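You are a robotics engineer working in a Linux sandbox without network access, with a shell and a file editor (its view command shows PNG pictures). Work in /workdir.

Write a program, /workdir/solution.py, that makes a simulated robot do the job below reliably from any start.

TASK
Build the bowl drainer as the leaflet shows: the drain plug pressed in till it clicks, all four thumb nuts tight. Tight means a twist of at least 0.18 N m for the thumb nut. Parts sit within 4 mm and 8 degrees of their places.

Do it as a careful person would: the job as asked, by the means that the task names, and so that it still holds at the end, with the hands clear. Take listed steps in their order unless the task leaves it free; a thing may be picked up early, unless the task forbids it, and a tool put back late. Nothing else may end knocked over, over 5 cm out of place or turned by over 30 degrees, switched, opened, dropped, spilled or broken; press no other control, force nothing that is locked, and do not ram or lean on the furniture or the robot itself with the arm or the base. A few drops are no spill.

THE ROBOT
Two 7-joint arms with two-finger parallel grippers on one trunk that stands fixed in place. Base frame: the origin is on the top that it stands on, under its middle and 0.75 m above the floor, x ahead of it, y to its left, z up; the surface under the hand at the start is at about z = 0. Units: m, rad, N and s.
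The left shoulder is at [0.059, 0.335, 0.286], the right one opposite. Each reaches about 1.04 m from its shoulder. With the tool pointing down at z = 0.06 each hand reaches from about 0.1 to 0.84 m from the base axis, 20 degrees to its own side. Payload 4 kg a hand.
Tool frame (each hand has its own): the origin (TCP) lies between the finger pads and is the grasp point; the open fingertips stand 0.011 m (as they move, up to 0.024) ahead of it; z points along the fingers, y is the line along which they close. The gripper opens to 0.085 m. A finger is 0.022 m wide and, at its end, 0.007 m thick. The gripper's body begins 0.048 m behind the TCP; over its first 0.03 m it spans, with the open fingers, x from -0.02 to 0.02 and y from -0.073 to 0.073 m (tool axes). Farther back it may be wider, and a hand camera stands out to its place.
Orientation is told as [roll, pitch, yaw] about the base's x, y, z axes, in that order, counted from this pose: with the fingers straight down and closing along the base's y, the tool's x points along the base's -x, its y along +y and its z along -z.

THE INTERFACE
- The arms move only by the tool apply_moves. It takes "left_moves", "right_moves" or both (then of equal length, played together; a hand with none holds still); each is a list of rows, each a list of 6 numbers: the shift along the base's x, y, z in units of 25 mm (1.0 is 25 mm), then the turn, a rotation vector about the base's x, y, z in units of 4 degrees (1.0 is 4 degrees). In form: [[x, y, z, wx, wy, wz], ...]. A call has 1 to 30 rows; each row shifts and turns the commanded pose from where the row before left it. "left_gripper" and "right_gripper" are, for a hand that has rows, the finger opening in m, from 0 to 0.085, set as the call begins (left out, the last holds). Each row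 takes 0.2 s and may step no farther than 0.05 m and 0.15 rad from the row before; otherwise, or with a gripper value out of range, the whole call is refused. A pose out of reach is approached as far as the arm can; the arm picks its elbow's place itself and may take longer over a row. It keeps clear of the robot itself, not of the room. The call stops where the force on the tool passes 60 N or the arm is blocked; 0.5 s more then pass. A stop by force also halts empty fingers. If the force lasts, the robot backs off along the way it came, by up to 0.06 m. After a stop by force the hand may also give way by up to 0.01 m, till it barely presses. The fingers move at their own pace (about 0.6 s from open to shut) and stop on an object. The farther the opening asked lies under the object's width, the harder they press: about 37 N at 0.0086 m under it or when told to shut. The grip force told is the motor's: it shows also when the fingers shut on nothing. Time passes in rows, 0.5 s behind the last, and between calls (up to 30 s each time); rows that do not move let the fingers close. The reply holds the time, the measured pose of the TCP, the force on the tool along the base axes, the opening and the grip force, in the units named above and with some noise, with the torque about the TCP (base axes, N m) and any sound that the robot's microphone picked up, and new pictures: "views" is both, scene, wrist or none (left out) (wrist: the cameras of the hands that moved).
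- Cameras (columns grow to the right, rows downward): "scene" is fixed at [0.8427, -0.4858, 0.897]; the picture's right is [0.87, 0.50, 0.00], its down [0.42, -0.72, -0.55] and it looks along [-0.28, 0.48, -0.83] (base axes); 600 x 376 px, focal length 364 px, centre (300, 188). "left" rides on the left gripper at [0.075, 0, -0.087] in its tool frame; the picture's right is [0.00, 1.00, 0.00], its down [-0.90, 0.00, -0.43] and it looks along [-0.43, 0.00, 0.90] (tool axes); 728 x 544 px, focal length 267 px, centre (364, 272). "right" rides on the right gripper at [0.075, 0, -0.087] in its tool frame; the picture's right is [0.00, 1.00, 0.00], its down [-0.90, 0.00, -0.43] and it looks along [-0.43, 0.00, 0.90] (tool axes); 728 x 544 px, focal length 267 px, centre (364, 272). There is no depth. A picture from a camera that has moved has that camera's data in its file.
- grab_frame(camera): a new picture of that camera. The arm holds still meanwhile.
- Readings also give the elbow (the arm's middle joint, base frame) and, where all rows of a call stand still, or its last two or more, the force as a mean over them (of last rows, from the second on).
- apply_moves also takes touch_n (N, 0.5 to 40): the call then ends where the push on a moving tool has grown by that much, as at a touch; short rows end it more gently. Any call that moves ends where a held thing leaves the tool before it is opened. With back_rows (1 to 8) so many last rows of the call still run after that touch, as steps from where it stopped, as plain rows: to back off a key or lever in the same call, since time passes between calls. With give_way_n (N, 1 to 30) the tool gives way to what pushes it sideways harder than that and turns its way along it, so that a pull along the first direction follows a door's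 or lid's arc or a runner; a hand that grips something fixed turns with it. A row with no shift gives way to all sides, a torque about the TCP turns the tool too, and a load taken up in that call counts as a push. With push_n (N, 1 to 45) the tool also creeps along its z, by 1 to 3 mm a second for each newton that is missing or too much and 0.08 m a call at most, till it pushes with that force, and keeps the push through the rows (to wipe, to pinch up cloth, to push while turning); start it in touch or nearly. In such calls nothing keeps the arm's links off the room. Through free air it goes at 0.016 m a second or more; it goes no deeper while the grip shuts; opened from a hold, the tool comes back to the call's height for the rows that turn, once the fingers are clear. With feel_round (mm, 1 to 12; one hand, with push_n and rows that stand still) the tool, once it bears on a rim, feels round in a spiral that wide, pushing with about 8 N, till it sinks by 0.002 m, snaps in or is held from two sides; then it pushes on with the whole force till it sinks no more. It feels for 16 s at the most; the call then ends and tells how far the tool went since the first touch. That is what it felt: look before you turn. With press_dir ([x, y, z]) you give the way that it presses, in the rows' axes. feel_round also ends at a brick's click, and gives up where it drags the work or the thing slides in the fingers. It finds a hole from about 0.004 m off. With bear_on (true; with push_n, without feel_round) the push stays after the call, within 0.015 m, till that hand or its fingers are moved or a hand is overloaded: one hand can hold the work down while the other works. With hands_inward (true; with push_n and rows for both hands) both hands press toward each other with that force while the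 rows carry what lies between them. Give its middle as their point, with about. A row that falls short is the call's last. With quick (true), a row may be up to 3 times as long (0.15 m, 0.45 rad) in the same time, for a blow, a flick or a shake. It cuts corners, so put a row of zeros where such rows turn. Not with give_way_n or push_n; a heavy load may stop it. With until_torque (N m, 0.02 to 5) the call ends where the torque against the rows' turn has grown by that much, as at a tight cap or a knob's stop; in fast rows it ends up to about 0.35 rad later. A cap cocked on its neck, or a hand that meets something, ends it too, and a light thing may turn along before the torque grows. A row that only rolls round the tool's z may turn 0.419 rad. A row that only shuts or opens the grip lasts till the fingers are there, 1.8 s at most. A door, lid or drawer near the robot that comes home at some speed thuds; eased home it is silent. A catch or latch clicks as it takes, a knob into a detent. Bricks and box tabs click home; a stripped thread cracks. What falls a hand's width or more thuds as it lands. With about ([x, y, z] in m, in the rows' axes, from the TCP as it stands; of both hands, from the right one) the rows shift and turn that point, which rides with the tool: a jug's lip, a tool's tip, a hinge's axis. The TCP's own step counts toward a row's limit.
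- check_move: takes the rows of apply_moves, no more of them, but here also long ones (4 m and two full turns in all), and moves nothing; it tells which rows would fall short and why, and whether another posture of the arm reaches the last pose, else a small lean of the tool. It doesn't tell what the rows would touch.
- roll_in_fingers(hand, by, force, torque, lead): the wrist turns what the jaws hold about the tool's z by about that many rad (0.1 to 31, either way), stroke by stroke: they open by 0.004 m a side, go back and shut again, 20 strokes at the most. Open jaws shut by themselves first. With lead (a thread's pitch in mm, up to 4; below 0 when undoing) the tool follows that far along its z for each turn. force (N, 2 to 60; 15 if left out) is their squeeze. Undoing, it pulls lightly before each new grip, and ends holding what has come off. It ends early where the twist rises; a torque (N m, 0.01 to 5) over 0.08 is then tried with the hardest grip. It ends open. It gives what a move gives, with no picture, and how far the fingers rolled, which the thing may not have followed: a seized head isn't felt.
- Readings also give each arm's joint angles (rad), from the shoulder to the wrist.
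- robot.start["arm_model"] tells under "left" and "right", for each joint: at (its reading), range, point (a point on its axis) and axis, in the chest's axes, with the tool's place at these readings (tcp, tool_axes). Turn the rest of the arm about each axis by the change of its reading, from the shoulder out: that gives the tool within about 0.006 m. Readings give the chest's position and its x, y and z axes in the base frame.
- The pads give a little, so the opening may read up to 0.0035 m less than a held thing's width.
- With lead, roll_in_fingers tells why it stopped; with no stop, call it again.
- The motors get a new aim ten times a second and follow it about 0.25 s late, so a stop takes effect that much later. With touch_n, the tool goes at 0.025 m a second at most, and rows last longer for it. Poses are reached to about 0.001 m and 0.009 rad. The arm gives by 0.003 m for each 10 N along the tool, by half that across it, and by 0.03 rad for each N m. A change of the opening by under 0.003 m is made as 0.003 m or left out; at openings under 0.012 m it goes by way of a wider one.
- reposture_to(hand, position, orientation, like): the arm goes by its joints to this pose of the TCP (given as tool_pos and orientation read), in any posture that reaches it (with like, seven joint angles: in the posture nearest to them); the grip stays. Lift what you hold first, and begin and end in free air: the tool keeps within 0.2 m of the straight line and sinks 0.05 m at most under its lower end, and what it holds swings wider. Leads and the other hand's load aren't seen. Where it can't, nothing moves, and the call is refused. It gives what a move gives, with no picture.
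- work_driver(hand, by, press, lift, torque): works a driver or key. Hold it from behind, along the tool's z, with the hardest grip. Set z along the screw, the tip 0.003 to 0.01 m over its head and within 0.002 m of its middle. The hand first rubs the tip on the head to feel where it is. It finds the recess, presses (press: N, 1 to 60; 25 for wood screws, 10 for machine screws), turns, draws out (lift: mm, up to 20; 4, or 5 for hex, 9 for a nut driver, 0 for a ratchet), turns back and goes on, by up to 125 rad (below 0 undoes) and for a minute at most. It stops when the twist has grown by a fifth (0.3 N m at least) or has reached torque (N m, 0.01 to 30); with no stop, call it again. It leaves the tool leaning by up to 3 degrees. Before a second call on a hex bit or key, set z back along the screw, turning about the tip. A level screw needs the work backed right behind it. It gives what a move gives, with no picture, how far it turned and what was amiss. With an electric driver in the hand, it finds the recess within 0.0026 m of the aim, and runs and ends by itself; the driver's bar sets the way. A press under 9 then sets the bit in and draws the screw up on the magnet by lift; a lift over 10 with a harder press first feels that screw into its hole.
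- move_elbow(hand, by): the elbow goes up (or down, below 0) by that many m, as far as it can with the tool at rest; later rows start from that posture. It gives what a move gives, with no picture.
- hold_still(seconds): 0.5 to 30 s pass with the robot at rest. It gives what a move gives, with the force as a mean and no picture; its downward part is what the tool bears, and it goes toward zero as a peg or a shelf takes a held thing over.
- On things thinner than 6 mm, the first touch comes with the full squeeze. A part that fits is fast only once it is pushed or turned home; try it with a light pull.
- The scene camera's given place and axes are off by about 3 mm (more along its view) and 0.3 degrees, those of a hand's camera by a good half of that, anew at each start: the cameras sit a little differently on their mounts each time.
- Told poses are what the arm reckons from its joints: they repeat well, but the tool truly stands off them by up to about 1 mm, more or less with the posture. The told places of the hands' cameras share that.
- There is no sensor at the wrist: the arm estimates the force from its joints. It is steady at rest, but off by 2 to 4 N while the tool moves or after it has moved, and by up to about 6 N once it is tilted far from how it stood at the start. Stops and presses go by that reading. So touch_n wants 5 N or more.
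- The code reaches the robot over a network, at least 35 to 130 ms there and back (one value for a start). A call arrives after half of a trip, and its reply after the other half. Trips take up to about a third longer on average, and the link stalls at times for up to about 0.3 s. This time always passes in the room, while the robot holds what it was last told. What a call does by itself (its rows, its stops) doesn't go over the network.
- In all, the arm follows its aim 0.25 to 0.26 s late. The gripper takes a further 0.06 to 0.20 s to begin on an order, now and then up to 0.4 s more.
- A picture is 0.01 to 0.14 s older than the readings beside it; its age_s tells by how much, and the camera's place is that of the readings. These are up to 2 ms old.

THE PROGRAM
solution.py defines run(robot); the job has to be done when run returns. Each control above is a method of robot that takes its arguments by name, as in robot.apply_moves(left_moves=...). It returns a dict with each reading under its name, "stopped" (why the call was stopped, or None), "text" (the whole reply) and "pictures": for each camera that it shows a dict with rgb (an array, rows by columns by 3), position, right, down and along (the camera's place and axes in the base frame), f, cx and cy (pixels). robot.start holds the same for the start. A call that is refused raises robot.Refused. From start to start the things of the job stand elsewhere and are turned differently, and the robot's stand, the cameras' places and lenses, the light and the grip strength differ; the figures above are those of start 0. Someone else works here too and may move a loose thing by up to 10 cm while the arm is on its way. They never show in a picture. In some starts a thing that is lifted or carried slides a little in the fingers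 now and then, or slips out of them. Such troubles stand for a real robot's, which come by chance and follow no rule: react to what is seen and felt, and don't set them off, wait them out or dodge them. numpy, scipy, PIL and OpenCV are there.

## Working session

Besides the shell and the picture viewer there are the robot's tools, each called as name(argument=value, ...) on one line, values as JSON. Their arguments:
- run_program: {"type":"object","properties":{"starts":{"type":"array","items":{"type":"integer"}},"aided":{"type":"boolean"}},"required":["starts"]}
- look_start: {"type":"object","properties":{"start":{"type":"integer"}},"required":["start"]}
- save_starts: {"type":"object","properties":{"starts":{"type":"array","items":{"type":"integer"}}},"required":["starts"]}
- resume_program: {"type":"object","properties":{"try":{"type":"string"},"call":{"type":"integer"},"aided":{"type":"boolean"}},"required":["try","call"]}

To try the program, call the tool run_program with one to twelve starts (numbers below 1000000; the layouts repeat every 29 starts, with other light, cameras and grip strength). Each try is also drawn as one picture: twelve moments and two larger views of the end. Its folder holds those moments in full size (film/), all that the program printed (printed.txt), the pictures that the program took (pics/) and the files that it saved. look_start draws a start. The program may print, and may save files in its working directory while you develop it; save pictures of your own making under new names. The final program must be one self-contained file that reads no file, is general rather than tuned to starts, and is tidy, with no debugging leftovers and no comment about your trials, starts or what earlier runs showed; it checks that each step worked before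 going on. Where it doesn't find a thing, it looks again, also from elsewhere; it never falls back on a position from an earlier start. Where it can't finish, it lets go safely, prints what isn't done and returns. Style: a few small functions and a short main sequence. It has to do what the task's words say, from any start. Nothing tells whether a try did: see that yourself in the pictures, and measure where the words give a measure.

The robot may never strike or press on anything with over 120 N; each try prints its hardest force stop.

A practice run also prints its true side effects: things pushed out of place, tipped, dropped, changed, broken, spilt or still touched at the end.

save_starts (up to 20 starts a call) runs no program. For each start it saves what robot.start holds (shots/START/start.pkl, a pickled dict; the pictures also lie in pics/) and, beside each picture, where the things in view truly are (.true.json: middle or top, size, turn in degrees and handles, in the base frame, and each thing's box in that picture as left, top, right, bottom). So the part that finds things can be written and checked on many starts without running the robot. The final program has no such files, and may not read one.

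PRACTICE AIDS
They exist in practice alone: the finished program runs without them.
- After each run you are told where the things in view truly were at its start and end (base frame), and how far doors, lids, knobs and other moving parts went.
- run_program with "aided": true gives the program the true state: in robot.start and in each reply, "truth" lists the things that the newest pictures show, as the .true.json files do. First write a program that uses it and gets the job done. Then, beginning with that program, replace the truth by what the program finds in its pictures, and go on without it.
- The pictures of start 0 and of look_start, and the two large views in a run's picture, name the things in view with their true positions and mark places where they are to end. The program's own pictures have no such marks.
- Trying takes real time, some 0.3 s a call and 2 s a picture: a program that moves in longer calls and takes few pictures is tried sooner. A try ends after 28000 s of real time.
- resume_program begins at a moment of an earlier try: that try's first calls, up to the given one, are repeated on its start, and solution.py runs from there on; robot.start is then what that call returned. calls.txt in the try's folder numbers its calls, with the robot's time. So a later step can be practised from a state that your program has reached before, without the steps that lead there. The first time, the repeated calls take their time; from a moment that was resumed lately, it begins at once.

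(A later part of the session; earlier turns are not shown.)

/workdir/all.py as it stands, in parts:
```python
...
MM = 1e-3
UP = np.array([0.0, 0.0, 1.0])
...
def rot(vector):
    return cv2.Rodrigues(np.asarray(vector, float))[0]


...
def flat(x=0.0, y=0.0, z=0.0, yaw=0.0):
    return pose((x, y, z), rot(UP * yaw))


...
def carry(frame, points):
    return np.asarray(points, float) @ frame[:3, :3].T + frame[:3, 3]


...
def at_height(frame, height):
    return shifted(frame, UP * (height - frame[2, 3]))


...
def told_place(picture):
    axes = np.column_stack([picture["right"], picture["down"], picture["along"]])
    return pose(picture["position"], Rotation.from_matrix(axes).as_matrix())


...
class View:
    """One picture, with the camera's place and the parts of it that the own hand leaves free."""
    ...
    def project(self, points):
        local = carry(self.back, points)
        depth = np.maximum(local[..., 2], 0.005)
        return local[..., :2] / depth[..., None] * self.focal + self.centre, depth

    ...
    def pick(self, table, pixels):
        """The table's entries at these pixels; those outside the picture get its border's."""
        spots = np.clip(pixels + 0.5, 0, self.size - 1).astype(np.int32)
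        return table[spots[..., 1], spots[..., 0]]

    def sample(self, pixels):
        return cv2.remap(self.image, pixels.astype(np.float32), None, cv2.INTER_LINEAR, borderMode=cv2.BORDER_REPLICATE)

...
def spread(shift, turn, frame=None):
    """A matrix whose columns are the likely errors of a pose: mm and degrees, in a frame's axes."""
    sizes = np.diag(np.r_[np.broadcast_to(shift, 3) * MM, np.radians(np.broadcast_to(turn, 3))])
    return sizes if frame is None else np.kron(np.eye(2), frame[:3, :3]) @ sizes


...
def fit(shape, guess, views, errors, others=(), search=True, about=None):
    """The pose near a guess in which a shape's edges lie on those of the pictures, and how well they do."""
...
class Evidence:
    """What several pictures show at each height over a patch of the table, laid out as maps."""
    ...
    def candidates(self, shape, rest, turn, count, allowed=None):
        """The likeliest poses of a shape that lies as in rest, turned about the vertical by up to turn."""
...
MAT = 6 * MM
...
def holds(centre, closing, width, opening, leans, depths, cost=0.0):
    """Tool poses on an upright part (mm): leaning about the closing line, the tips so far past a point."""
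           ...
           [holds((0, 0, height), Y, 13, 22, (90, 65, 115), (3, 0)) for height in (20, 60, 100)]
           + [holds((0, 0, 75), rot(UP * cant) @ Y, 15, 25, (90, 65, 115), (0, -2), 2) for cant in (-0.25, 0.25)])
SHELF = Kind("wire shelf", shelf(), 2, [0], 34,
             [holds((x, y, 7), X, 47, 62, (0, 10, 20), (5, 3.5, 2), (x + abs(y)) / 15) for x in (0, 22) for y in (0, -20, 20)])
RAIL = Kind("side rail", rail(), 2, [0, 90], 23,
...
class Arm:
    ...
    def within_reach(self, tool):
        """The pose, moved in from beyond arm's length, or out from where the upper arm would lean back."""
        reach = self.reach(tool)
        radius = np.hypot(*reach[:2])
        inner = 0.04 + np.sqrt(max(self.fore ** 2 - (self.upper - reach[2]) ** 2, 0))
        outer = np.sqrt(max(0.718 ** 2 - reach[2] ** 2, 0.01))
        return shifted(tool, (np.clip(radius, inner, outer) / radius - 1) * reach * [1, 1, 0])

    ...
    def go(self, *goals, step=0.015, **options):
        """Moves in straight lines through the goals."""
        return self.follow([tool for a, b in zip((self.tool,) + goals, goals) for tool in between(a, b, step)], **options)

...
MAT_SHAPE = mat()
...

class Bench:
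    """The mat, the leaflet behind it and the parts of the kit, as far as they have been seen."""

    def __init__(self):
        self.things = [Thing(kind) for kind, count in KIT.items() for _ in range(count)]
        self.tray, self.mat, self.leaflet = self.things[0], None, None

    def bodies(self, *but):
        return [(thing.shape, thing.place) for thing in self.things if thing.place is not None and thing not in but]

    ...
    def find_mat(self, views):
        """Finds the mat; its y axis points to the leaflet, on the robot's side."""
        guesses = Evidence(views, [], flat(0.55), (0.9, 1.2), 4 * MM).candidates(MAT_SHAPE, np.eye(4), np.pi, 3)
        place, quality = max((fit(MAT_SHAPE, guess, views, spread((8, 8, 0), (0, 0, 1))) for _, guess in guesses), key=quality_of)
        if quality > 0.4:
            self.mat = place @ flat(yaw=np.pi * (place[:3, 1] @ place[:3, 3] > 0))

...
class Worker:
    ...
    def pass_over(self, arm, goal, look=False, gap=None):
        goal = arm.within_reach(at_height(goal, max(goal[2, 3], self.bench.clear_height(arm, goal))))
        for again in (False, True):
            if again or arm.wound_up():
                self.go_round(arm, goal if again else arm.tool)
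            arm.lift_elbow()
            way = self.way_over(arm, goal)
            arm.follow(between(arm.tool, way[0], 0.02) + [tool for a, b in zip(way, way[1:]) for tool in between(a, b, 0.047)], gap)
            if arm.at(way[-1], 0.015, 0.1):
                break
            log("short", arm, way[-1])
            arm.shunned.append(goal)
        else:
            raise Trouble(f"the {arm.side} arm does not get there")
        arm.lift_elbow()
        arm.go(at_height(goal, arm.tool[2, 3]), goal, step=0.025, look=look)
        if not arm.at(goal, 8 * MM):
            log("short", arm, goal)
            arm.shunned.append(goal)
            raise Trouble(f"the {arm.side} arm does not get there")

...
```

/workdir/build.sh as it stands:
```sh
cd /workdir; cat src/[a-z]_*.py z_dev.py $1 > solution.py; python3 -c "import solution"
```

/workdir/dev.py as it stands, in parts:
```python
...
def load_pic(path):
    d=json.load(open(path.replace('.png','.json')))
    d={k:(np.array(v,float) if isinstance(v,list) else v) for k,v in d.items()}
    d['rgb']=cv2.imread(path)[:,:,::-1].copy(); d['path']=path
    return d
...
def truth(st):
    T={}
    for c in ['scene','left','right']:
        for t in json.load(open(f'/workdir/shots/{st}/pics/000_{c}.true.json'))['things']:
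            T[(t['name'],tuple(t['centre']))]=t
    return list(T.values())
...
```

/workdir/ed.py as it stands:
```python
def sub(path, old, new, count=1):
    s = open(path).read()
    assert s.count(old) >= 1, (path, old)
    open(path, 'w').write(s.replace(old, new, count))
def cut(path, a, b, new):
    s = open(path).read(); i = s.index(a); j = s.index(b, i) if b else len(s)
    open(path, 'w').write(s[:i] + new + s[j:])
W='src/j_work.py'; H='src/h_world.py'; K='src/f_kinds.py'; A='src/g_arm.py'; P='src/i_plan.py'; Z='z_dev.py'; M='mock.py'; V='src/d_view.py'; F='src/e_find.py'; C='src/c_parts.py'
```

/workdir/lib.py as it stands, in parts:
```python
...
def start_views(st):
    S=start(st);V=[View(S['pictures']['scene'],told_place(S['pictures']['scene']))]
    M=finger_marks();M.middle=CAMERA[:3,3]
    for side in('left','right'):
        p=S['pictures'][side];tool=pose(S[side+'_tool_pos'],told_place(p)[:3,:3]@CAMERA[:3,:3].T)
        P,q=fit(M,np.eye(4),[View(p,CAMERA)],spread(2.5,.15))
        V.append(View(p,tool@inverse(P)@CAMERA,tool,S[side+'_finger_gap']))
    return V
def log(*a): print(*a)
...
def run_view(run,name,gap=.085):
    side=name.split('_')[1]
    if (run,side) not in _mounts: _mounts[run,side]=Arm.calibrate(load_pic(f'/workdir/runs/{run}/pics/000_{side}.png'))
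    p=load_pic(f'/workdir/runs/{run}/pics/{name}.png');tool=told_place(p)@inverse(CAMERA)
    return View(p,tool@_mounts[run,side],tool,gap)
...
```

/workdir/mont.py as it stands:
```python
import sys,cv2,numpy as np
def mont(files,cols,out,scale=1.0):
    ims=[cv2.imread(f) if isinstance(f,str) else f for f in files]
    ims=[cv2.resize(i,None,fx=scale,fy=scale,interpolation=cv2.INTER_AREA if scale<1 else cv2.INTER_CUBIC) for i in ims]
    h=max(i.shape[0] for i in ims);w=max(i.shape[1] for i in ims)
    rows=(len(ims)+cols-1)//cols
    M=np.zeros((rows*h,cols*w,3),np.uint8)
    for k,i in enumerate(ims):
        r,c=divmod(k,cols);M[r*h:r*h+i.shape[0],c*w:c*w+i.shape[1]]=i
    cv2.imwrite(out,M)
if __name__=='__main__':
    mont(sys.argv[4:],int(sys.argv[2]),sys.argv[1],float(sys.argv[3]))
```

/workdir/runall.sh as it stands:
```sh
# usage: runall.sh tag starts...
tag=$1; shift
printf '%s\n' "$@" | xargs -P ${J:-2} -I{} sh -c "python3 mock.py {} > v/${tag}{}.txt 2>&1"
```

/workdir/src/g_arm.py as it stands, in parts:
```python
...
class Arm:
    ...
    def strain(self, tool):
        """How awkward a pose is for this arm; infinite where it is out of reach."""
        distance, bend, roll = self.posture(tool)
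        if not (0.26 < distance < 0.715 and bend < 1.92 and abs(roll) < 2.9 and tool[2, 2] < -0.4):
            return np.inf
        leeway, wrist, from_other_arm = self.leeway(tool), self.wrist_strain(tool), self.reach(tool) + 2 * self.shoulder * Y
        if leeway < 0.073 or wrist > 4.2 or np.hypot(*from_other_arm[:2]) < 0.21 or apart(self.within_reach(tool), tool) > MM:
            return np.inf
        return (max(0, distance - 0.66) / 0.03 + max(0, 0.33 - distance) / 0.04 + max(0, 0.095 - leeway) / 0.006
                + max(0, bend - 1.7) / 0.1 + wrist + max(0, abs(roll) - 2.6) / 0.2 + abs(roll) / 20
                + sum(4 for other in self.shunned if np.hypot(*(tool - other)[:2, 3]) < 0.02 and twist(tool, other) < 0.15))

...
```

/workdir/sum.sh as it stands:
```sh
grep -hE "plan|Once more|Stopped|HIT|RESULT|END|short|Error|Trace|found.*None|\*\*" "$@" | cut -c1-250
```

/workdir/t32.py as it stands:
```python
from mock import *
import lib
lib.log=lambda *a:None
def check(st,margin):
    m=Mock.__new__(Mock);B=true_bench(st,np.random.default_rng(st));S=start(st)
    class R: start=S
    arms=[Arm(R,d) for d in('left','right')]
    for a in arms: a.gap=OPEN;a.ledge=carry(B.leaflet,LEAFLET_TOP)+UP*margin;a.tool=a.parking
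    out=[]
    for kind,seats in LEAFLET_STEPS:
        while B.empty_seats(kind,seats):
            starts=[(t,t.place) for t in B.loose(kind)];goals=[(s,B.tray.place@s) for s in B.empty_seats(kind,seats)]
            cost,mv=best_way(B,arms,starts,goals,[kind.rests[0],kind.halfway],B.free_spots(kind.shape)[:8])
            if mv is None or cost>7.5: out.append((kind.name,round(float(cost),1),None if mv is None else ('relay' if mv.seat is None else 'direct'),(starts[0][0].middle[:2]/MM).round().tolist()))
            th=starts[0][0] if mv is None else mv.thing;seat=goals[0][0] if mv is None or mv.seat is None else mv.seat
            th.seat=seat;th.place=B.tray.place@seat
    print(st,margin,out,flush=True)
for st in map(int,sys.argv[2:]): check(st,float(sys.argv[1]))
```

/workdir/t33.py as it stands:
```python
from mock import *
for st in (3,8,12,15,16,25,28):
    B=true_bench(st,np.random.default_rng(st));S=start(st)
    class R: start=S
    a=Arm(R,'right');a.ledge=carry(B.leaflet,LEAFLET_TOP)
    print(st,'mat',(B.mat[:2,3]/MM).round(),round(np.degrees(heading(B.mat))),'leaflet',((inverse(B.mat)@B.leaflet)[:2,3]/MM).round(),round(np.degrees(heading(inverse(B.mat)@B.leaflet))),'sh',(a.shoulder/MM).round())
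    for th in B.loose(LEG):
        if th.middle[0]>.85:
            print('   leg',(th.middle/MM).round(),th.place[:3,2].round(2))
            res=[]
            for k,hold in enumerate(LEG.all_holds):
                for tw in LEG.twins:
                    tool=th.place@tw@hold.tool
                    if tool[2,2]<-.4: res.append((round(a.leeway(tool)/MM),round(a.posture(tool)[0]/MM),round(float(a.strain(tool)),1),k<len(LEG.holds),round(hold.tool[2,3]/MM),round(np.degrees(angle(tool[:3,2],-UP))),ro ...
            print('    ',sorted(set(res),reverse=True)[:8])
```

View /workdir/v/a.png

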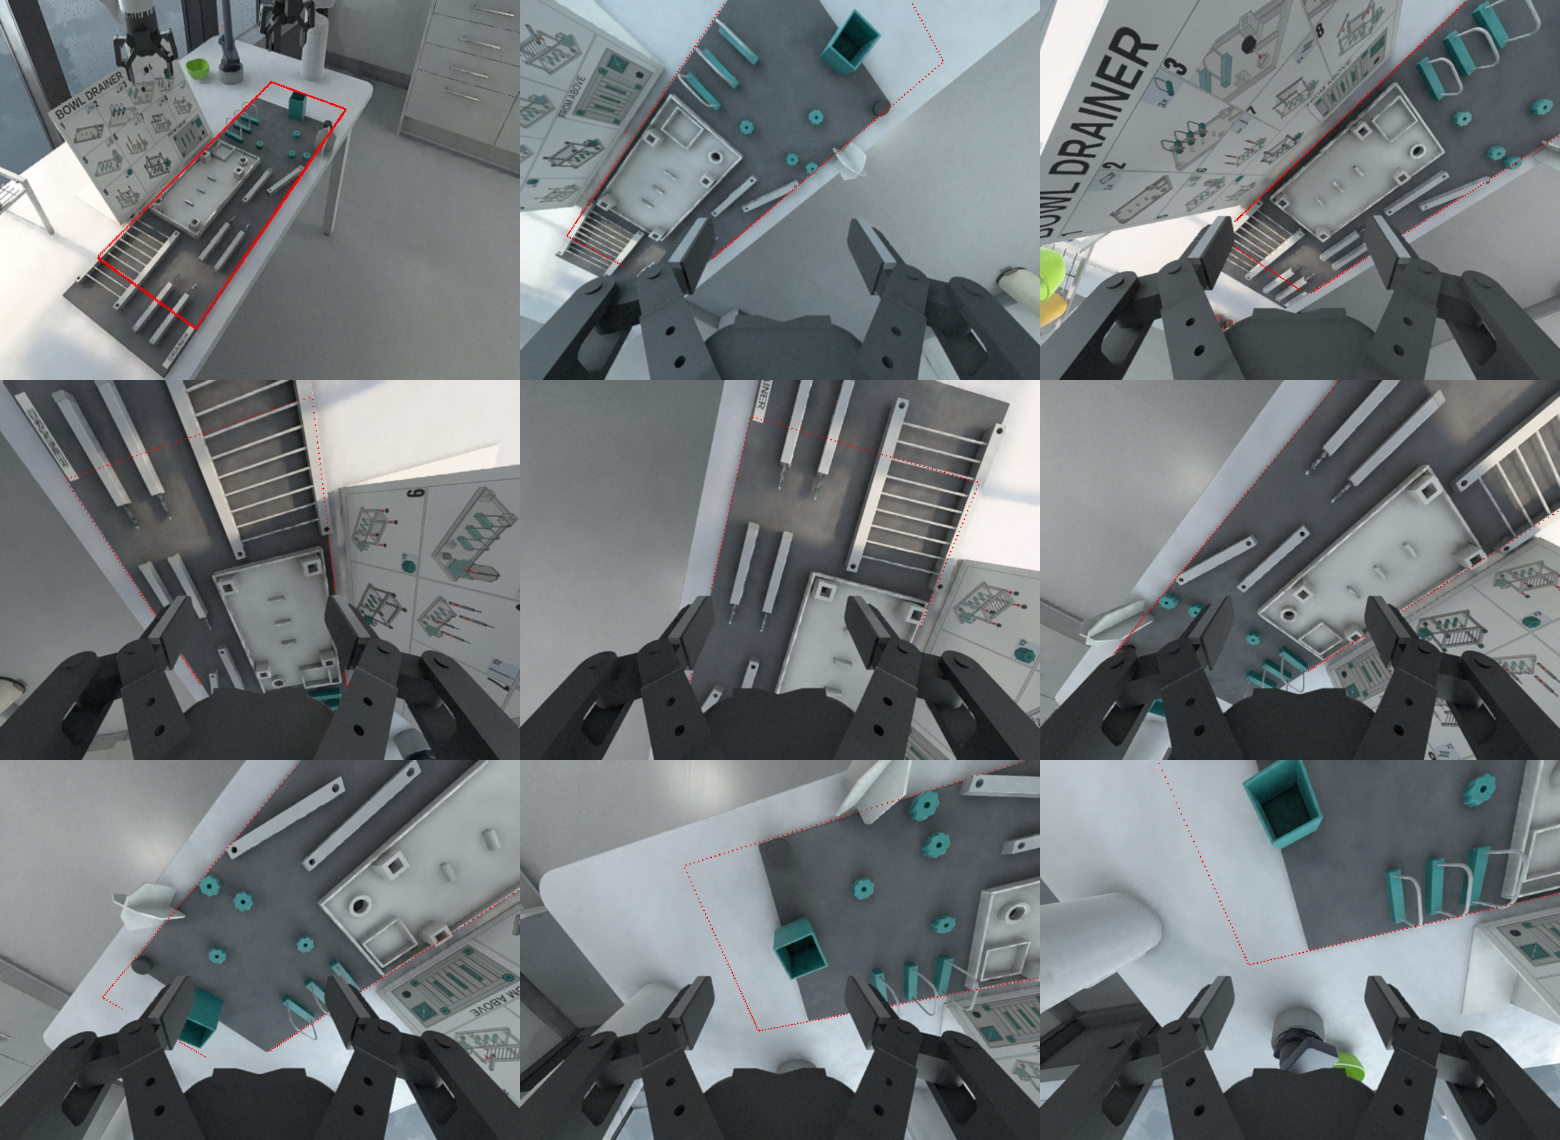

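```bash
cd /workdir; cat > t35.py <<'EOF'
from lib import *
def end_contrast(place, views):
    points = carry(place, [[(side * x, y, MAT) for x in (0.43, 0.45)] for side in (-1, 1) for y in np.linspace(-0.15, 0.15, 30)])
    steps, count = 0.0, 20
    for view in views:
        pixels = view.project(points)[0]
        seen = view.pick(view.free, pixels).all(1)
        steps, count = steps + np.clip(np.diff(np.log(view.sample(pixels).mean(2) + 10))[seen], -0.3, 0.3).sum(), count + seen.sum()
    return steps / count
def test(tag,far,true):
    g=Evidence(far, [], flat(0.55), (0.9, 1.2), 4 * MM).candidates(MAT_SHAPE, np.eye(4), np.pi, 5)
    out=[]
    for s,G in g:
        P,q=fit(MAT_SHAPE,G,far,spread((8,8,0),(0,0,1)));out.append('%s%.0f: s%.2f q%.2f e%.2f'%('*' if np.linalg.norm(P[:2,3]-true)<.012 else ' ',np.linalg.norm(P[:2,3]-true)/MM,s,q,end_contrast(P,far)))
    print(tag,' | '.join(out),flush=True)
for st in range(int(sys.argv[1]),29,2):
    t=[t for t in truth(st) if t['name']=='drip tray'][0]
    test(st,start_views(st),(flat(*t['centre'][:2],0,np.radians(t['yaw']))@flat(0,-.06))[:2,3])
if sys.argv[1]=='1':
  for run,true in(('011_start1163',(.581,-.126)),('011_start2083',(.511,-.055)),('010_start35',(.522,0)),('010_start49',(.524,-.058))):
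    p=load_pic(f'runs/{run}/pics/000_scene.png');far=[View(p,told_place(p))]+[run_view(run,n) for n in('000_left','000_right')]
    test(run,far,np.array(true))
    names=sorted(f[:-4] for f in os.listdir(f'runs/{run}/pics') if f.endswith('.png'))[3:11]
    test('  near',far+[run_view(run,n) for n in names],np.array(true))
EOF
(python3 t35.py 0 > v/a0.txt & python3 t35.py 1 > v/a1.txt; wait); cat v/a0.txt v/a1.txt
```

```text
0 *2: s0.70 q0.73 e0.26 |  40: s0.52 q0.25 e0.24 |  43: s0.50 q0.55 e0.00 |  60: s0.49 q0.56 e-0.01 |  114: s0.48 q0.56 e0.03
2 *0: s0.63 q0.57 e0.20 |  82: s0.48 q0.44 e0.02 |  106: s0.47 q0.43 e0.01 |  148: s0.46 q0.42 e0.00 |  132: s0.46 q0.39 e0.00
4 *2: s0.57 q0.63 e0.24 |  106: s0.40 q0.52 e-0.05 |  93: s0.38 q0.48 e0.00 |  159: s0.38 q0.49 e-0.01 |  150: s0.37 q0.53 e-0.01
6 *1: s0.66 q0.69 e0.18 |  93: s0.47 q0.51 e0.03 |  111: s0.47 q0.52 e0.01 |  134: s0.47 q0.49 e-0.02 |  39: s0.44 q0.24 e0.16
8 *1: s0.46 q0.54 e0.23 |  71: s0.40 q0.40 e0.02 |  68: s0.40 q0.43 e-0.04 |  101: s0.38 q0.47 e-0.01 |  125: s0.37 q0.38 e-0.01
10 *0: s0.63 q0.73 e0.25 |  61: s0.47 q0.54 e0.01 | *0: s0.44 q0.73 e0.25 |  146: s0.44 q0.49 e-0.02 |  72: s0.43 q0.52 e0.00
12 *0: s0.55 q0.54 e0.23 |  59: s0.38 q0.39 e0.01 |  123: s0.38 q0.42 e-0.03 |  141: s0.37 q0.45 e0.01 |  164: s0.36 q0.45 e-0.01
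14 *1: s0.51 q0.61 e0.21 |  105: s0.38 q0.43 e-0.01 |  116: s0.37 q0.40 e0.05 |  174: s0.37 q0.40 e0.05 |  148: s0.35 q0.43 e-0.00
16 *2: s0.46 q0.56 e0.22 |  39: s0.40 q0.21 e0.20 |  151: s0.36 q0.48 e0.02 |  41: s0.35 q0.48 e0.00 |  136: s0.34 q0.44 e-0.02
18 *1: s0.68 q0.63 e0.25 |  43: s0.51 q0.51 e0.03 | *9: s0.48 q0.59 e0.24 |  96: s0.48 q0.48 e0.01 |  90: s0.47 q0.46 e0.02
20 *1: s0.60 q0.73 e0.24 |  76: s0.46 q0.57 e0.02 |  80: s0.46 q0.57 e0.03 |  49: s0.44 q0.54 e0.01 |  132: s0.44 q0.55 e0.01
22 *2: s0.60 q0.62 e0.20 |  148: s0.49 q0.50 e0.09 |  148: s0.44 q0.45 e-0.06 |  109: s0.43 q0.47 e-0.02 |  133: s0.43 q0.46 e0.02
24 *0: s0.46 q0.61 e0.24 |  40: s0.37 q0.25 e0.21 |  29: s0.36 q0.49 e-0.01 |  44: s0.35 q0.46 e-0.01 |  177: s0.35 q0.42 e-0.02
26 *1: s0.67 q0.64 e0.23 | *1: s0.51 q0.64 e0.23 |  23: s0.51 q0.56 e0.04 |  93: s0.48 q0.52 e-0.00 |  20: s0.48 q0.53 e0.02
28 *2: s0.49 q0.53 e0.24 |  32: s0.35 q0.48 e0.03 |  135: s0.35 q0.46 e0.01 |  125: s0.34 q0.49 e0.01 |  169: s0.33 q0.43 e-0.00
1 *2: s0.59 q0.58 e0.13 |  122: s0.47 q0.45 e0.01 |  132: s0.45 q0.46 e0.01 |  32: s0.45 q0.51 e0.03 |  131: s0.45 q0.46 e-0.05
3 *1: s0.54 q0.57 e0.23 |  81: s0.40 q0.45 e0.02 |  151: s0.39 q0.44 e0.01 |  224: s0.38 q0.45 e-0.00 |  275: s0.37 q0.47 e-0.08
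5 *1: s0.65 q0.64 e0.26 | *1: s0.51 q0.64 e0.26 |  49: s0.48 q0.47 e-0.02 |  91: s0.47 q0.45 e-0.00 |  165: s0.46 q0.43 e-0.06
7 *1: s0.68 q0.73 e0.25 |  99: s0.47 q0.48 e-0.02 |  143: s0.47 q0.46 e-0.03 |  107: s0.46 q0.47 e0.04 |  170: s0.45 q0.44 e-0.04
9 *1: s0.68 q0.63 e0.23 |  38: s0.50 q0.16 e0.21 |  67: s0.49 q0.53 e0.04 |  60: s0.46 q0.53 e-0.04 |  138: s0.46 q0.48 e0.03
11 *0: s0.61 q0.54 e0.24 |  103: s0.44 q0.39 e-0.01 |  122: s0.42 q0.33 e0.05 |  42: s0.42 q0.41 e0.05 |  182: s0.42 q0.30 e-0.02
13 *1: s0.64 q0.48 e0.24 |  62: s0.47 q0.37 e0.01 |  92: s0.46 q0.25 e0.18 |  145: s0.45 q0.35 e-0.01 |  129: s0.44 q0.33 e0.03
15 *0: s0.54 q0.70 e0.25 |  107: s0.40 q0.50 e0.01 |  55: s0.40 q0.51 e-0.01 |  140: s0.38 q0.50 e0.04 |  155: s0.37 q0.51 e-0.01
17 *2: s0.55 q0.59 e0.24 |  95: s0.40 q0.42 e-0.00 |  41: s0.40 q0.30 e0.22 |  141: s0.39 q0.43 e0.03 |  143: s0.38 q0.34 e-0.02
19 *1: s0.75 q0.71 e0.25 |  91: s0.51 q0.47 e0.02 |  44: s0.51 q0.31 e0.22 | *1: s0.48 q0.70 e0.25 |  135: s0.47 q0.44 e0.01
21 *2: s0.66 q0.76 e0.25 |  53: s0.48 q0.53 e0.03 |  122: s0.47 q0.53 e0.01 | *1: s0.47 q0.75 e0.25 |  99: s0.46 q0.51 e0.01
23 *2: s0.51 q0.57 e0.22 |  56: s0.41 q0.51 e0.01 |  115: s0.40 q0.46 e-0.02 |  188: s0.40 q0.41 e-0.02 | *1: s0.38 q0.57 e0.22
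25 *1: s0.57 q0.58 e0.25 |  40: s0.42 q0.29 e0.23 |  45: s0.42 q0.40 e-0.00 |  104: s0.40 q0.42 e-0.00 |  139: s0.40 q0.38 e-0.00
27 *4: s0.54 q0.53 e0.22 |  38: s0.39 q0.43 e0.00 |  112: s0.37 q0.47 e0.00 |  154: s0.37 q0.39 e-0.02 |  171: s0.35 q0.40 e-0.03
011_start1163 *1: s0.41 q0.51 e0.20 |  96: s0.36 q0.46 e0.02 |  145: s0.35 q0.49 e0.01 |  124: s0.35 q0.43 e0.03 |  271: s0.33 q0.46 e-0.09
  near *0: s0.57 q0.48 e0.23 |  89: s0.44 q0.37 e0.01 |  44: s0.43 q0.42 e-0.10 |  112: s0.43 q0.37 e0.00 |  203: s0.41 q0.35 e-0.01
011_start2083 *3: s0.48 q0.68 e0.24 |  39: s0.40 q0.24 e0.22 |  75: s0.38 q0.55 e0.00 |  41: s0.37 q0.52 e-0.01 |  97: s0.37 q0.55 e0.00
  near *1: s0.68 q0.62 e0.27 |  42: s0.50 q0.25 e0.25 |  49: s0.48 q0.43 e0.00 |  105: s0.45 q0.44 e-0.02 |  59: s0.45 q0.45 e-0.01
010_start35 *1: s0.61 q0.60 e0.22 |  34: s0.47 q0.44 e0.08 |  24: s0.46 q0.29 e0.21 |  107: s0.43 q0.42 e0.01 |  181: s0.43 q0.37 e-0.02
  near *1: s0.71 q0.56 e0.23 | *1: s0.50 q0.56 e0.23 |  63: s0.50 q0.42 e0.01 |  124: s0.48 q0.41 e-0.01 |  89: s0.47 q0.41 e0.03
010_start49 *1: s0.65 q0.77 e0.23 |  38: s0.47 q0.25 e0.22 |  38: s0.45 q0.58 e0.01 |  105: s0.45 q0.52 e-0.03 |  61: s0.45 q0.55 e0.05
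  near *0: s0.72 q0.72 e0.25 |  66: s0.49 q0.49 e0.05 |  39: s0.48 q0.25 e0.23 |  126: s0.48 q0.46 e0.01 |  74: s0.47 q0.52 e0.01
```

```bash
cd /workdir; cp -r src src_bak_0050; grep -ho "lee[0-9]*" runs/*/printed.txt | sed 's/lee//' | sort -n | uniq -c | head -8
python3 - <<'EOF'
from ed import *
sub(H,'''        guesses = Evidence(views, [], flat(0.55), (0.9, 1.2), 4 * MM).candidates(MAT_SHAPE, np.eye(4), np.pi, 3)
        place, quality = max((fit(MAT_SHAPE, guess, views, spread((8, 8, 0), (0, 0, 1))) for _, guess in guesses), key=quality_of)
        if quality > 0.4:
''','''        guesses = Evidence(views, [], flat(0.55), (0.9, 1.2), 4 * MM).candidates(MAT_SHAPE, np.eye(4), np.pi, 5)
        fits = [fit(MAT_SHAPE, guess, views, spread((8, 8, 0), (0, 0, 1))) for _, guess in guesses]
        place, quality = max(((place, quality + end_contrast(place, views)) for place, quality in fits), key=quality_of)
        if quality > 0.5:
''')
sub(H,'''class Bench:
''','''def end_contrast(place, views):
    """How much lighter the pictures are just beyond the two ends of a mat in this place than on them."""
    points = carry(place, [[(side * x, y, MAT) for x in (0.43, 0.45)] for side in (-1, 1) for y in np.linspace(-0.15, 0.15, 30)])
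    steps = []
    for view in views:
        pixels = view.project(points)[0]
        steps += list(np.diff(np.log(view.sample(pixels).mean(2) + 10))[view.pick(view.free, pixels).all(1), 0])
    return np.clip(steps, -0.3, 0.3).sum() / (len(steps) + 20)


class Bench:
''')
sub(A,"if leeway < 0.073 or","if leeway < 0.064 or")
sub(A,"max(0, 0.095 - leeway) / 0.006\n                + ","max(0, 0.095 - leeway) / 0.006\n                + max(0, 0.076 - leeway) / MM + ")
sub(K,'''(90, 65, 115), (0, -2), 2) for cant in (-0.25, 0.25)])''','''(90, 65, 115), (0, -2), 2) for cant in (-0.25, 0.25)]
           + [holds((0, 0, height), rot(UP * cant) @ Y, 14.5, 22, (lean,), (-2, -3.5), 1.5)
              for height, lean in ((100, 60), (22, 120)) for cant in (-0.16, 0.16)])''')
EOF
grep -n "0.076" -B2 -A3 src/g_arm.py; sed -i 's/for st in (3,8,12,15,16,25,28)/for st in (3,15,25)/; s/if tool\[2,2\]<-.4: res/if tool[2,2]<-.4 and B.crowding(hold,th.place@tw,[th])<9: res/' t33.py; python3 t33.py; (python3 t32.py 0.012 8 15 > v/m_a.txt 2>&1 & python3 t32.py 0.025 25 28 > v/m_b.txt 2>&1; wait); cat v/m_a.txt v/m_b.txt
```

```text
      2 74
      1 75
      1 76
      1 77
      1 78
      1 79
      2 80
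      2 82
143-            return np.inf
144-        return (max(0, distance - 0.66) / 0.03 + max(0, 0.33 - distance) / 0.04 + max(0, 0.095 - leeway) / 0.006
145:                + max(0, 0.076 - leeway) / MM + max(0, bend - 1.7) / 0.1 + wrist + max(0, abs(roll) - 2.6) / 0.2 + abs(roll) / 20
146-                + sum(4 for other in self.shunned if np.hypot(*(tool - other)[:2, 3]) < 0.02 and twist(tool, other) < 0.15))
147-
148-    def within_reach(self, tool):
3 mat [ 581. -126.] 135 leaflet [-26. 181.] 0 sh [  65. -327.  286.]
   leg [ 852. -326.   13.] [-0.8  0.6  0. ]
     [(119, 617, 0.3, False, 114, 31, 0.7), (107, 634, 0.1, True, 121, 35, 0.0), (106, 638, 0.1, True, 115, 35, 0.9), (106, 637, 0.1, True, 116, 35, 0.0), (106, 635, 0.1, True, 120, 35, 0.9), (104, 646, 0.1, True, 101, 35, 0.0), (103, 647, 0.1, True, 100, 35, 0.9), (103, 609, 0.1, True, 124, 45, 7.7)]
   leg [ 887. -291.   13.] [-0.8  0.6  0. ]
     [(103, 657, 0.1, False, 114, 31, 0.7), (88, 677, 1.9, True, 120, 35, 0.9), (88, 677, 1.8, True, 120, 35, 0.9), (88, 677, 1.7, True, 121, 35, 0.0), (87, 680, 2.1, True, 115, 35, 0.9), (87, 680, 2.0, True, 116, 35, 0.0), (87, 653, 1.4, True, 124, 45, 5.3), (87, 653, 1.4, True, 124, 45, 1.1)]
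15 mat [ 581. -126.] 135 leaflet [-40. 202.] 0 sh [  63. -335.  286.]
   leg [ 852. -326.   13.] [-0.8  0.7  0. ]
     [(108, 622, 0.1, False, 114, 31, 3.4), (97, 641, 0.1, True, 121, 35, 0.8), (96, 644, 0.1, True, 116, 35, 4.1), (96, 642, 0.1, True, 120, 35, 2.9), (95, 645, 0.1, True, 115, 35, 5.0), (94, 617, 0.3, True, 124, 45, 8.2), (94, 617, 0.3, True, 124, 45, 4.4), (93, 653, 0.5, True, 100, 35, 3.4)]
   leg [ 887. -291.   13.] [-0.8  0.7  0. ]
     [(93, 663, 0.6, False, 114, 31, 0.7), (79, 661, 2.8, True, 124, 45, 5.3), (79, 661, 2.8, True, 124, 45, 1.1), (78, 684, 3.8, True, 120, 35, 0.9), (78, 684, 3.6, True, 121, 35, 0.0), (78, 664, 3.0, True, 119, 45, 5.3), (78, 664, 3.0, True, 119, 45, 1.1), (77, 687, 3.9, True, 116, 35, 0.0)]
25 mat [ 581. -126.] 135 leaflet [-45. 193.] 3 sh [  56. -334.  286.]
   leg [ 852. -326.   13.] [-0.8  0.7  0. ]
     [(108, 629, 0.1, False, 114, 31, 0.7), (96, 647, 0.1, True, 121, 35, 0.0), (95, 650, 0.1, True, 116, 35, 0.0), (95, 648, 0.1, True, 120, 35, 0.9), (94, 651, 0.2, True, 115, 35, 0.9), (93, 623, 0.5, True, 124, 45, 8.2), (93, 623, 0.5, True, 124, 45, 1.1), (92, 660, 0.6, True, 100, 35, 0.9)]
   leg [ 887. -291.   13.] [-0.8  0.7  0. ]
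     [(92, 669, 0.9, False, 114, 31, 0.7), (76, 691, 4.5, True, 120, 35, 0.9), (76, 690, 4.2, True, 121, 35, 0.0), (76, 670, 4.1, True, 119, 45, 5.3), (76, 670, 4.1, True, 119, 45, 1.1), (76, 667, 3.4, True, 124, 45, 5.3), (76, 667, 3.4, True, 124, 45, 1.1), (75, 693, 6.0, True, 115, 35, 0.9)]
8 0.012 [('rack leg', 12.7, 'relay', [887.0, -291.0])]
15 0.012 [('rack leg', 12.1, 'relay', [887.0, -291.0])]
25 0.025 [('rack leg', 8.6, 'direct', [852.0, -326.0]), ('rack leg', 20.4, 'relay', [887.0, -291.0])]
28 0.025 [('rack leg', 14.2, 'relay', [887.0, -291.0])]
```

```bash
cd /workdir; cat > final.sh <<'EOF'
cd /workdir; cat src/[a-z]_*.py | grep -vE '^\s*log\(' > ${1:-solution.py}; python3 -m py_compile ${1:-solution.py} && (python3 -m pyflakes ${1:-solution.py} 2>/dev/null; grep -n "log(" ${1:-solution.py} | grep -v np.log; wc -l ${1:-solution.py})
EOF
sh final.sh v/final.py; sh runall.sh n 25 8; sh sum.sh v/n25.txt v/n8.txt | grep -vE "plan .* (left|right) $"; head -40 v/final.py
```

```text
1646 v/final.py
#4 t13.3 [0.1+0.0s] apply {'right_moves': 30, 'right_gripper': 0.085}  row fell short 0.53 1.20 -3.57 
#5 t14.6 [0.0+0.0s] apply {'right_moves': 1, 'right_gripper': 0.085}  row fell short 0.52 1.17 -3.55 
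   short d[-223.1   -1.6   67.3] r[  17.5  -15.  -134.5] F [0 0 0] M [0 0 0] gap 85.0 j7 -3.05
   plan thumb nut 4.79 left relay
#253 t789.9 [0.0+0.3s] apply {'right_moves': 13, 'views': 'wrist'}  row fell short 0.74 2.04 0.37 
   short d[-22.1 -10.4 266. ] r[-0. -0.  0.] F [0 0 0] M [0 0 0] gap 85.0 j7 0.37
Once more, as the right arm does not get there.
END real 142 in calls 45 calls 271 pics 77
RESULT 25 sim 960 real 142 unseated [] hits Counter({'row fell short 0.53 1.20 -3.57': 1, 'row fell short 0.52 1.17 -3.55': 1, 'wrist 13': 1, 'inner': 1, 'row fell short 0.74 2.04 0.37': 1})
#4 t13.3 [0.1+0.0s] apply {'right_moves': 30, 'right_gripper': 0.085}  row fell short 0.52 1.31 -3.55 
#5 t14.6 [0.0+0.0s] apply {'right_moves': 2, 'right_gripper': 0.085}  row fell short 0.51 1.28 -3.53 
   short d[-275.5   -2.2   57.8] r[  17.6  -14.7 -134. ] F [0 0 0] M [0 0 0] gap 85.0 j7 -3.05
** HIT load-thing
** HIT load-thing
** HIT load-thing
END real 136 in calls 43 calls 263 pics 74
RESULT 8 sim 935 real 136 unseated [] hits Counter({'load-thing(touch)': 3, 'row fell short 0.52 1.31 -3.55': 1, 'row fell short 0.51 1.28 -3.53': 1})
"""Builds the bowl drainer of the leaflet with two arms and their hand cameras."""
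import collections
import contextlib
import copy
import functools
import itertools

import cv2
import numpy as np
from scipy.spatial import ConvexHull
from scipy.spatial.transform import Rotation

MM = 1e-3
UP = np.array([0.0, 0.0, 1.0])


# ---------------------------------------------------------------- poses

def rot(vector):
    return cv2.Rodrigues(np.asarray(vector, float))[0]


def rotvec(matrix):
    return Rotation.from_matrix(matrix[:3, :3]).as_rotvec()


def pose(position=(0, 0, 0), rotation=None):
    frame = np.eye(4)
    frame[:3, 3] = position
    if rotation is not None:
        frame[:3, :3] = rotation
    return frame


def flat(x=0.0, y=0.0, z=0.0, yaw=0.0):
    return pose((x, y, z), rot(UP * yaw))


def inverse(frame):
    return pose(-frame[:3, :3].T @ frame[:3, 3], frame[:3, :3].T)
```

```bash
cd /workdir; sed -n 1,12p v/n25.txt | cut -c1-200; grep -n -B12 -A8 "row fell short 0.74" v/n25.txt | cut -c1-200; grep -n -B10 -A6 "HIT" v/n8.txt | head -50 | cut -c1-200
```

```text
#1 t6.6 [2.7+0.1s] apply {'left_moves': 30}   
#2 t10.4 [0.0+0.1s] apply {'left_moves': 16}   
#3 t11.4 [0.0+0.0s] apply {'left_moves': 2}   
#4 t13.3 [0.1+0.0s] apply {'right_moves': 30, 'right_gripper': 0.085}  row fell short 0.53 1.20 -3.57 
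#5 t14.6 [0.0+0.0s] apply {'right_moves': 1, 'right_gripper': 0.085}  row fell short 0.52 1.17 -3.55 
   short d[-223.1   -1.6   67.3] r[  17.5  -15.  -134.5] F [0 0 0] M [0 0 0] gap 85.0 j7 -3.05
#6 t16.0 [0.0+0.0s] apply {'right_moves': 4}   
#7 t20.0 [0.0+0.0s] repos {'hand': 'right'}   
#8 t22.3 [0.0+0.0s] apply {'right_moves': 6, 'right_gripper': 0.085}   
#9 t23.5 [0.0+0.6s] apply {'right_moves': 3, 'views': 'wrist'}   
#10 t26.4 [0.1+0.0s] apply {'right_moves': 9, 'right_gripper': 0.085}   
#11 t27.6 [0.0+0.4s] apply {'right_moves': 3, 'views': 'wrist'}   
456-#245 t770.1 [0.0+0.0s] apply {'left_moves': 2}   
457-#246 t771.3 [0.0+0.3s] apply {'left_moves': 3, 'views': 'wrist'}   
458-   load q0.90 d[-0. -0. -0.] r[0.  0.1 0. ] err [-0.  -0.4 -0.2] tilt 0/1
459-   load q0.89 d[-0.  -0.   0.1] r[0.  0.4 0. ] err [-0.  -0.5 -0.3] tilt 0/1
460-#247 t773.5 [0.1+0.1s] apply {'left_moves': 8, 'touch_n': 6} touch  
461-#248 t774.8 [0.0+0.2s] apply {'left_moves': 1, 'left_gripper': 0.0352}   
462-#249 t776.2 [0.0+0.3s] apply {'left_moves': 4, 'views': 'wrist'}   
463-===== thumb nut real 137 call 249
464-   plan thumb nut 1.3 right 
465-#250 t781.0 [0.6+0.1s] apply {'left_moves': 21}   
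466-#251 t782.0 [0.0+0.0s] apply {'left_moves': 2}   
467-#252 t789.1 [0.3+0.2s] apply {'right_moves': 30, 'right_gripper': 0.085}   
468:#253 t789.9 [0.0+0.3s] apply {'right_moves': 13, 'views': 'wrist'}  row fell short 0.74 2.04 0.37 
469-   short d[-22.1 -10.4 266. ] r[-0. -0.  0.] F [0 0 0] M [0 0 0] gap 85.0 j7 0.37
470-Once more, as the right arm does not get there.
471-===== thumb nut real 138 call 253
472-   plan thumb nut 1.0 right 
473-#254 t792.6 [0.7+0.1s] apply {'right_moves': 8, 'right_gripper': 0.085}   
474-#255 t793.8 [0.0+0.6s] apply {'right_moves': 3, 'views': 'wrist'}   
475-   relocate thumb nut q0.92 d[-0.1  0.5 -0.3] r[-0.   0.  -0.7] err [-0.2  0.1 -0.3] tilt 0/0
476-#256 t795.1 [0.8+0.0s] apply {'right_moves': 1, 'right_gripper': 0.04}   
--
491-#265 t801.1 [0.0+0.0s] apply {'right_moves': 1, 'right_gripper': 0.0351}   
492-#266 t801.9 [0.0+0.0s] apply {'right_moves': 1}   
493-#267 t802.7 [0.0+0.0s] apply {'right_moves': 1}   
494-#268 t952.7 [0.0+0.0s] roll_ {'hand': 'right', 'by': 16, 'force': 20, 'torque': 0.26, 'lead': 1.0} the twist at the wrist rose to the torque asked for  
495-   stroke d[-0.1 -0.1 -5.1] r[0. 0. 0.] F [0 0 0] M [0 0 0] gap 38.0 j7 -2.37
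496-#269 t954.1 [0.0+0.5s] apply {'right_moves': 4, 'views': 'wrist'}   
497-   tray drip tray q0.71 d[-0.4 -0.1 -0.2] r[-0.  0. -0.] err [ 0.2 -0.3  0.4] tilt 0/0
498-   inspect thumb nut q0.92 d[ 0.5  1.  -1.7] r[-0.1 -0.4 -0.3] err [ 0.5  0.6 -1.2] tilt 0/0
499-Fitted: 4 x thumb nut.
500-#270 t958.5 [0.2+0.1s] apply {'right_moves': 19}   
501-#271 t959.5 [0.0+0.0s] apply {'right_moves': 2}   
502-END real 142 in calls 45 calls 271 pics 77
503:RESULT 25 sim 960 real 142 unseated [] hits Counter({'row fell short 0.53 1.20 -3.57': 1, 'row fell short 0.52 1.17 -3.55': 1, 'wrist 13': 1, 'inner': 1, 'row fell short 0.74 2.04 0.37': 1})
243-#123 t158.2 [0.1+0.0s] apply {'right_moves': 1, 'right_gripper': 0.03}   
244-#124 t160.2 [0.0+0.1s] apply {'right_moves': 7, 'touch_n': 9}   
245-#125 t161.5 [0.0+0.0s] apply {'right_moves': 1, 'right_gripper': 0.004}   
246-#126 t168.1 [0.3+0.2s] apply {'right_moves': 30}   
247-#127 t170.9 [0.0+0.1s] apply {'right_moves': 11}   
248-#128 t172.1 [0.0+0.8s] apply {'right_moves': 3, 'views': 'wrist'}   
249-   load q0.61 d[ 1.2  0.  -0.7] r[ 0.   0.7 -0.1] err [-0.5  0.6 -0.1] tilt 1/0
250-   load q0.60 d[ 1.5  0.  -1.1] r[ 0.   1.5 -0.1] err [-0.1  0.2 -0. ] tilt 1/0
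251-   tray drip tray q0.81 d[-0.2 -0.1 -0.2] r[ 0.  0. -0.] err [-0.1 -0.1 -0. ] tilt 0/0
252-#129 t173.1 [0.2+0.0s] apply {'right_moves': 2}   
253:** HIT load-thing
254-#130 t174.3 [0.0+0.1s] apply {'right_moves': 12, 'touch_n': 7} touch  
255-   lowered d[ 0.   0.1 23.5] r[0. 0. 0.] F [0 0 0] M [0 0 0] gap 13.0 j7 1.10
256:** HIT load-thing
257-#131 t165.1 [0.0+0.0s] apply {'right_moves': 3, 'push_n': 15, 'feel_round': 4}   
258-   felt d[ 0.   0.1 23.5] r[0. 0. 0.] F [0 0 0] M [0 0 0] gap 13.0 j7 1.10
259:** HIT load-thing
260-#132 t155.9 [0.0+0.0s] apply {'right_moves': 5, 'push_n': 15}   
261-   pressed d[ 0.   0.1 23.5] r[0. 0. 0.] F [0 0 0] M [0 0 0] gap 13.0 j7 1.10
262-#133 t157.1 [0.0+0.0s] apply {'right_moves': 3}   
263-#134 t158.1 [0.0+0.0s] apply {'right_moves': 2}   
264-#135 t159.3 [0.0+0.7s] apply {'right_moves': 3, 'views': 'wrist'}   
265-   load q0.60 d[0.2 0.  0.1] r[ 0.   0.  -0.1] err [-0.2  0.3  0.1] tilt 1/1
```

```bash
cd /workdir; python3 - <<'EOF'
from ed import *
sub(W,"arm.go(at_height(goal, arm.tool[2, 3]), goal, step=0.025, look=look)","arm.go(arm.within_reach(at_height(goal, arm.tool[2, 3])), goal, step=0.025, look=look)")
EOF
sh build.sh; python3 -c "print(1475%29,2918%29)"
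```

```text
25 18
```

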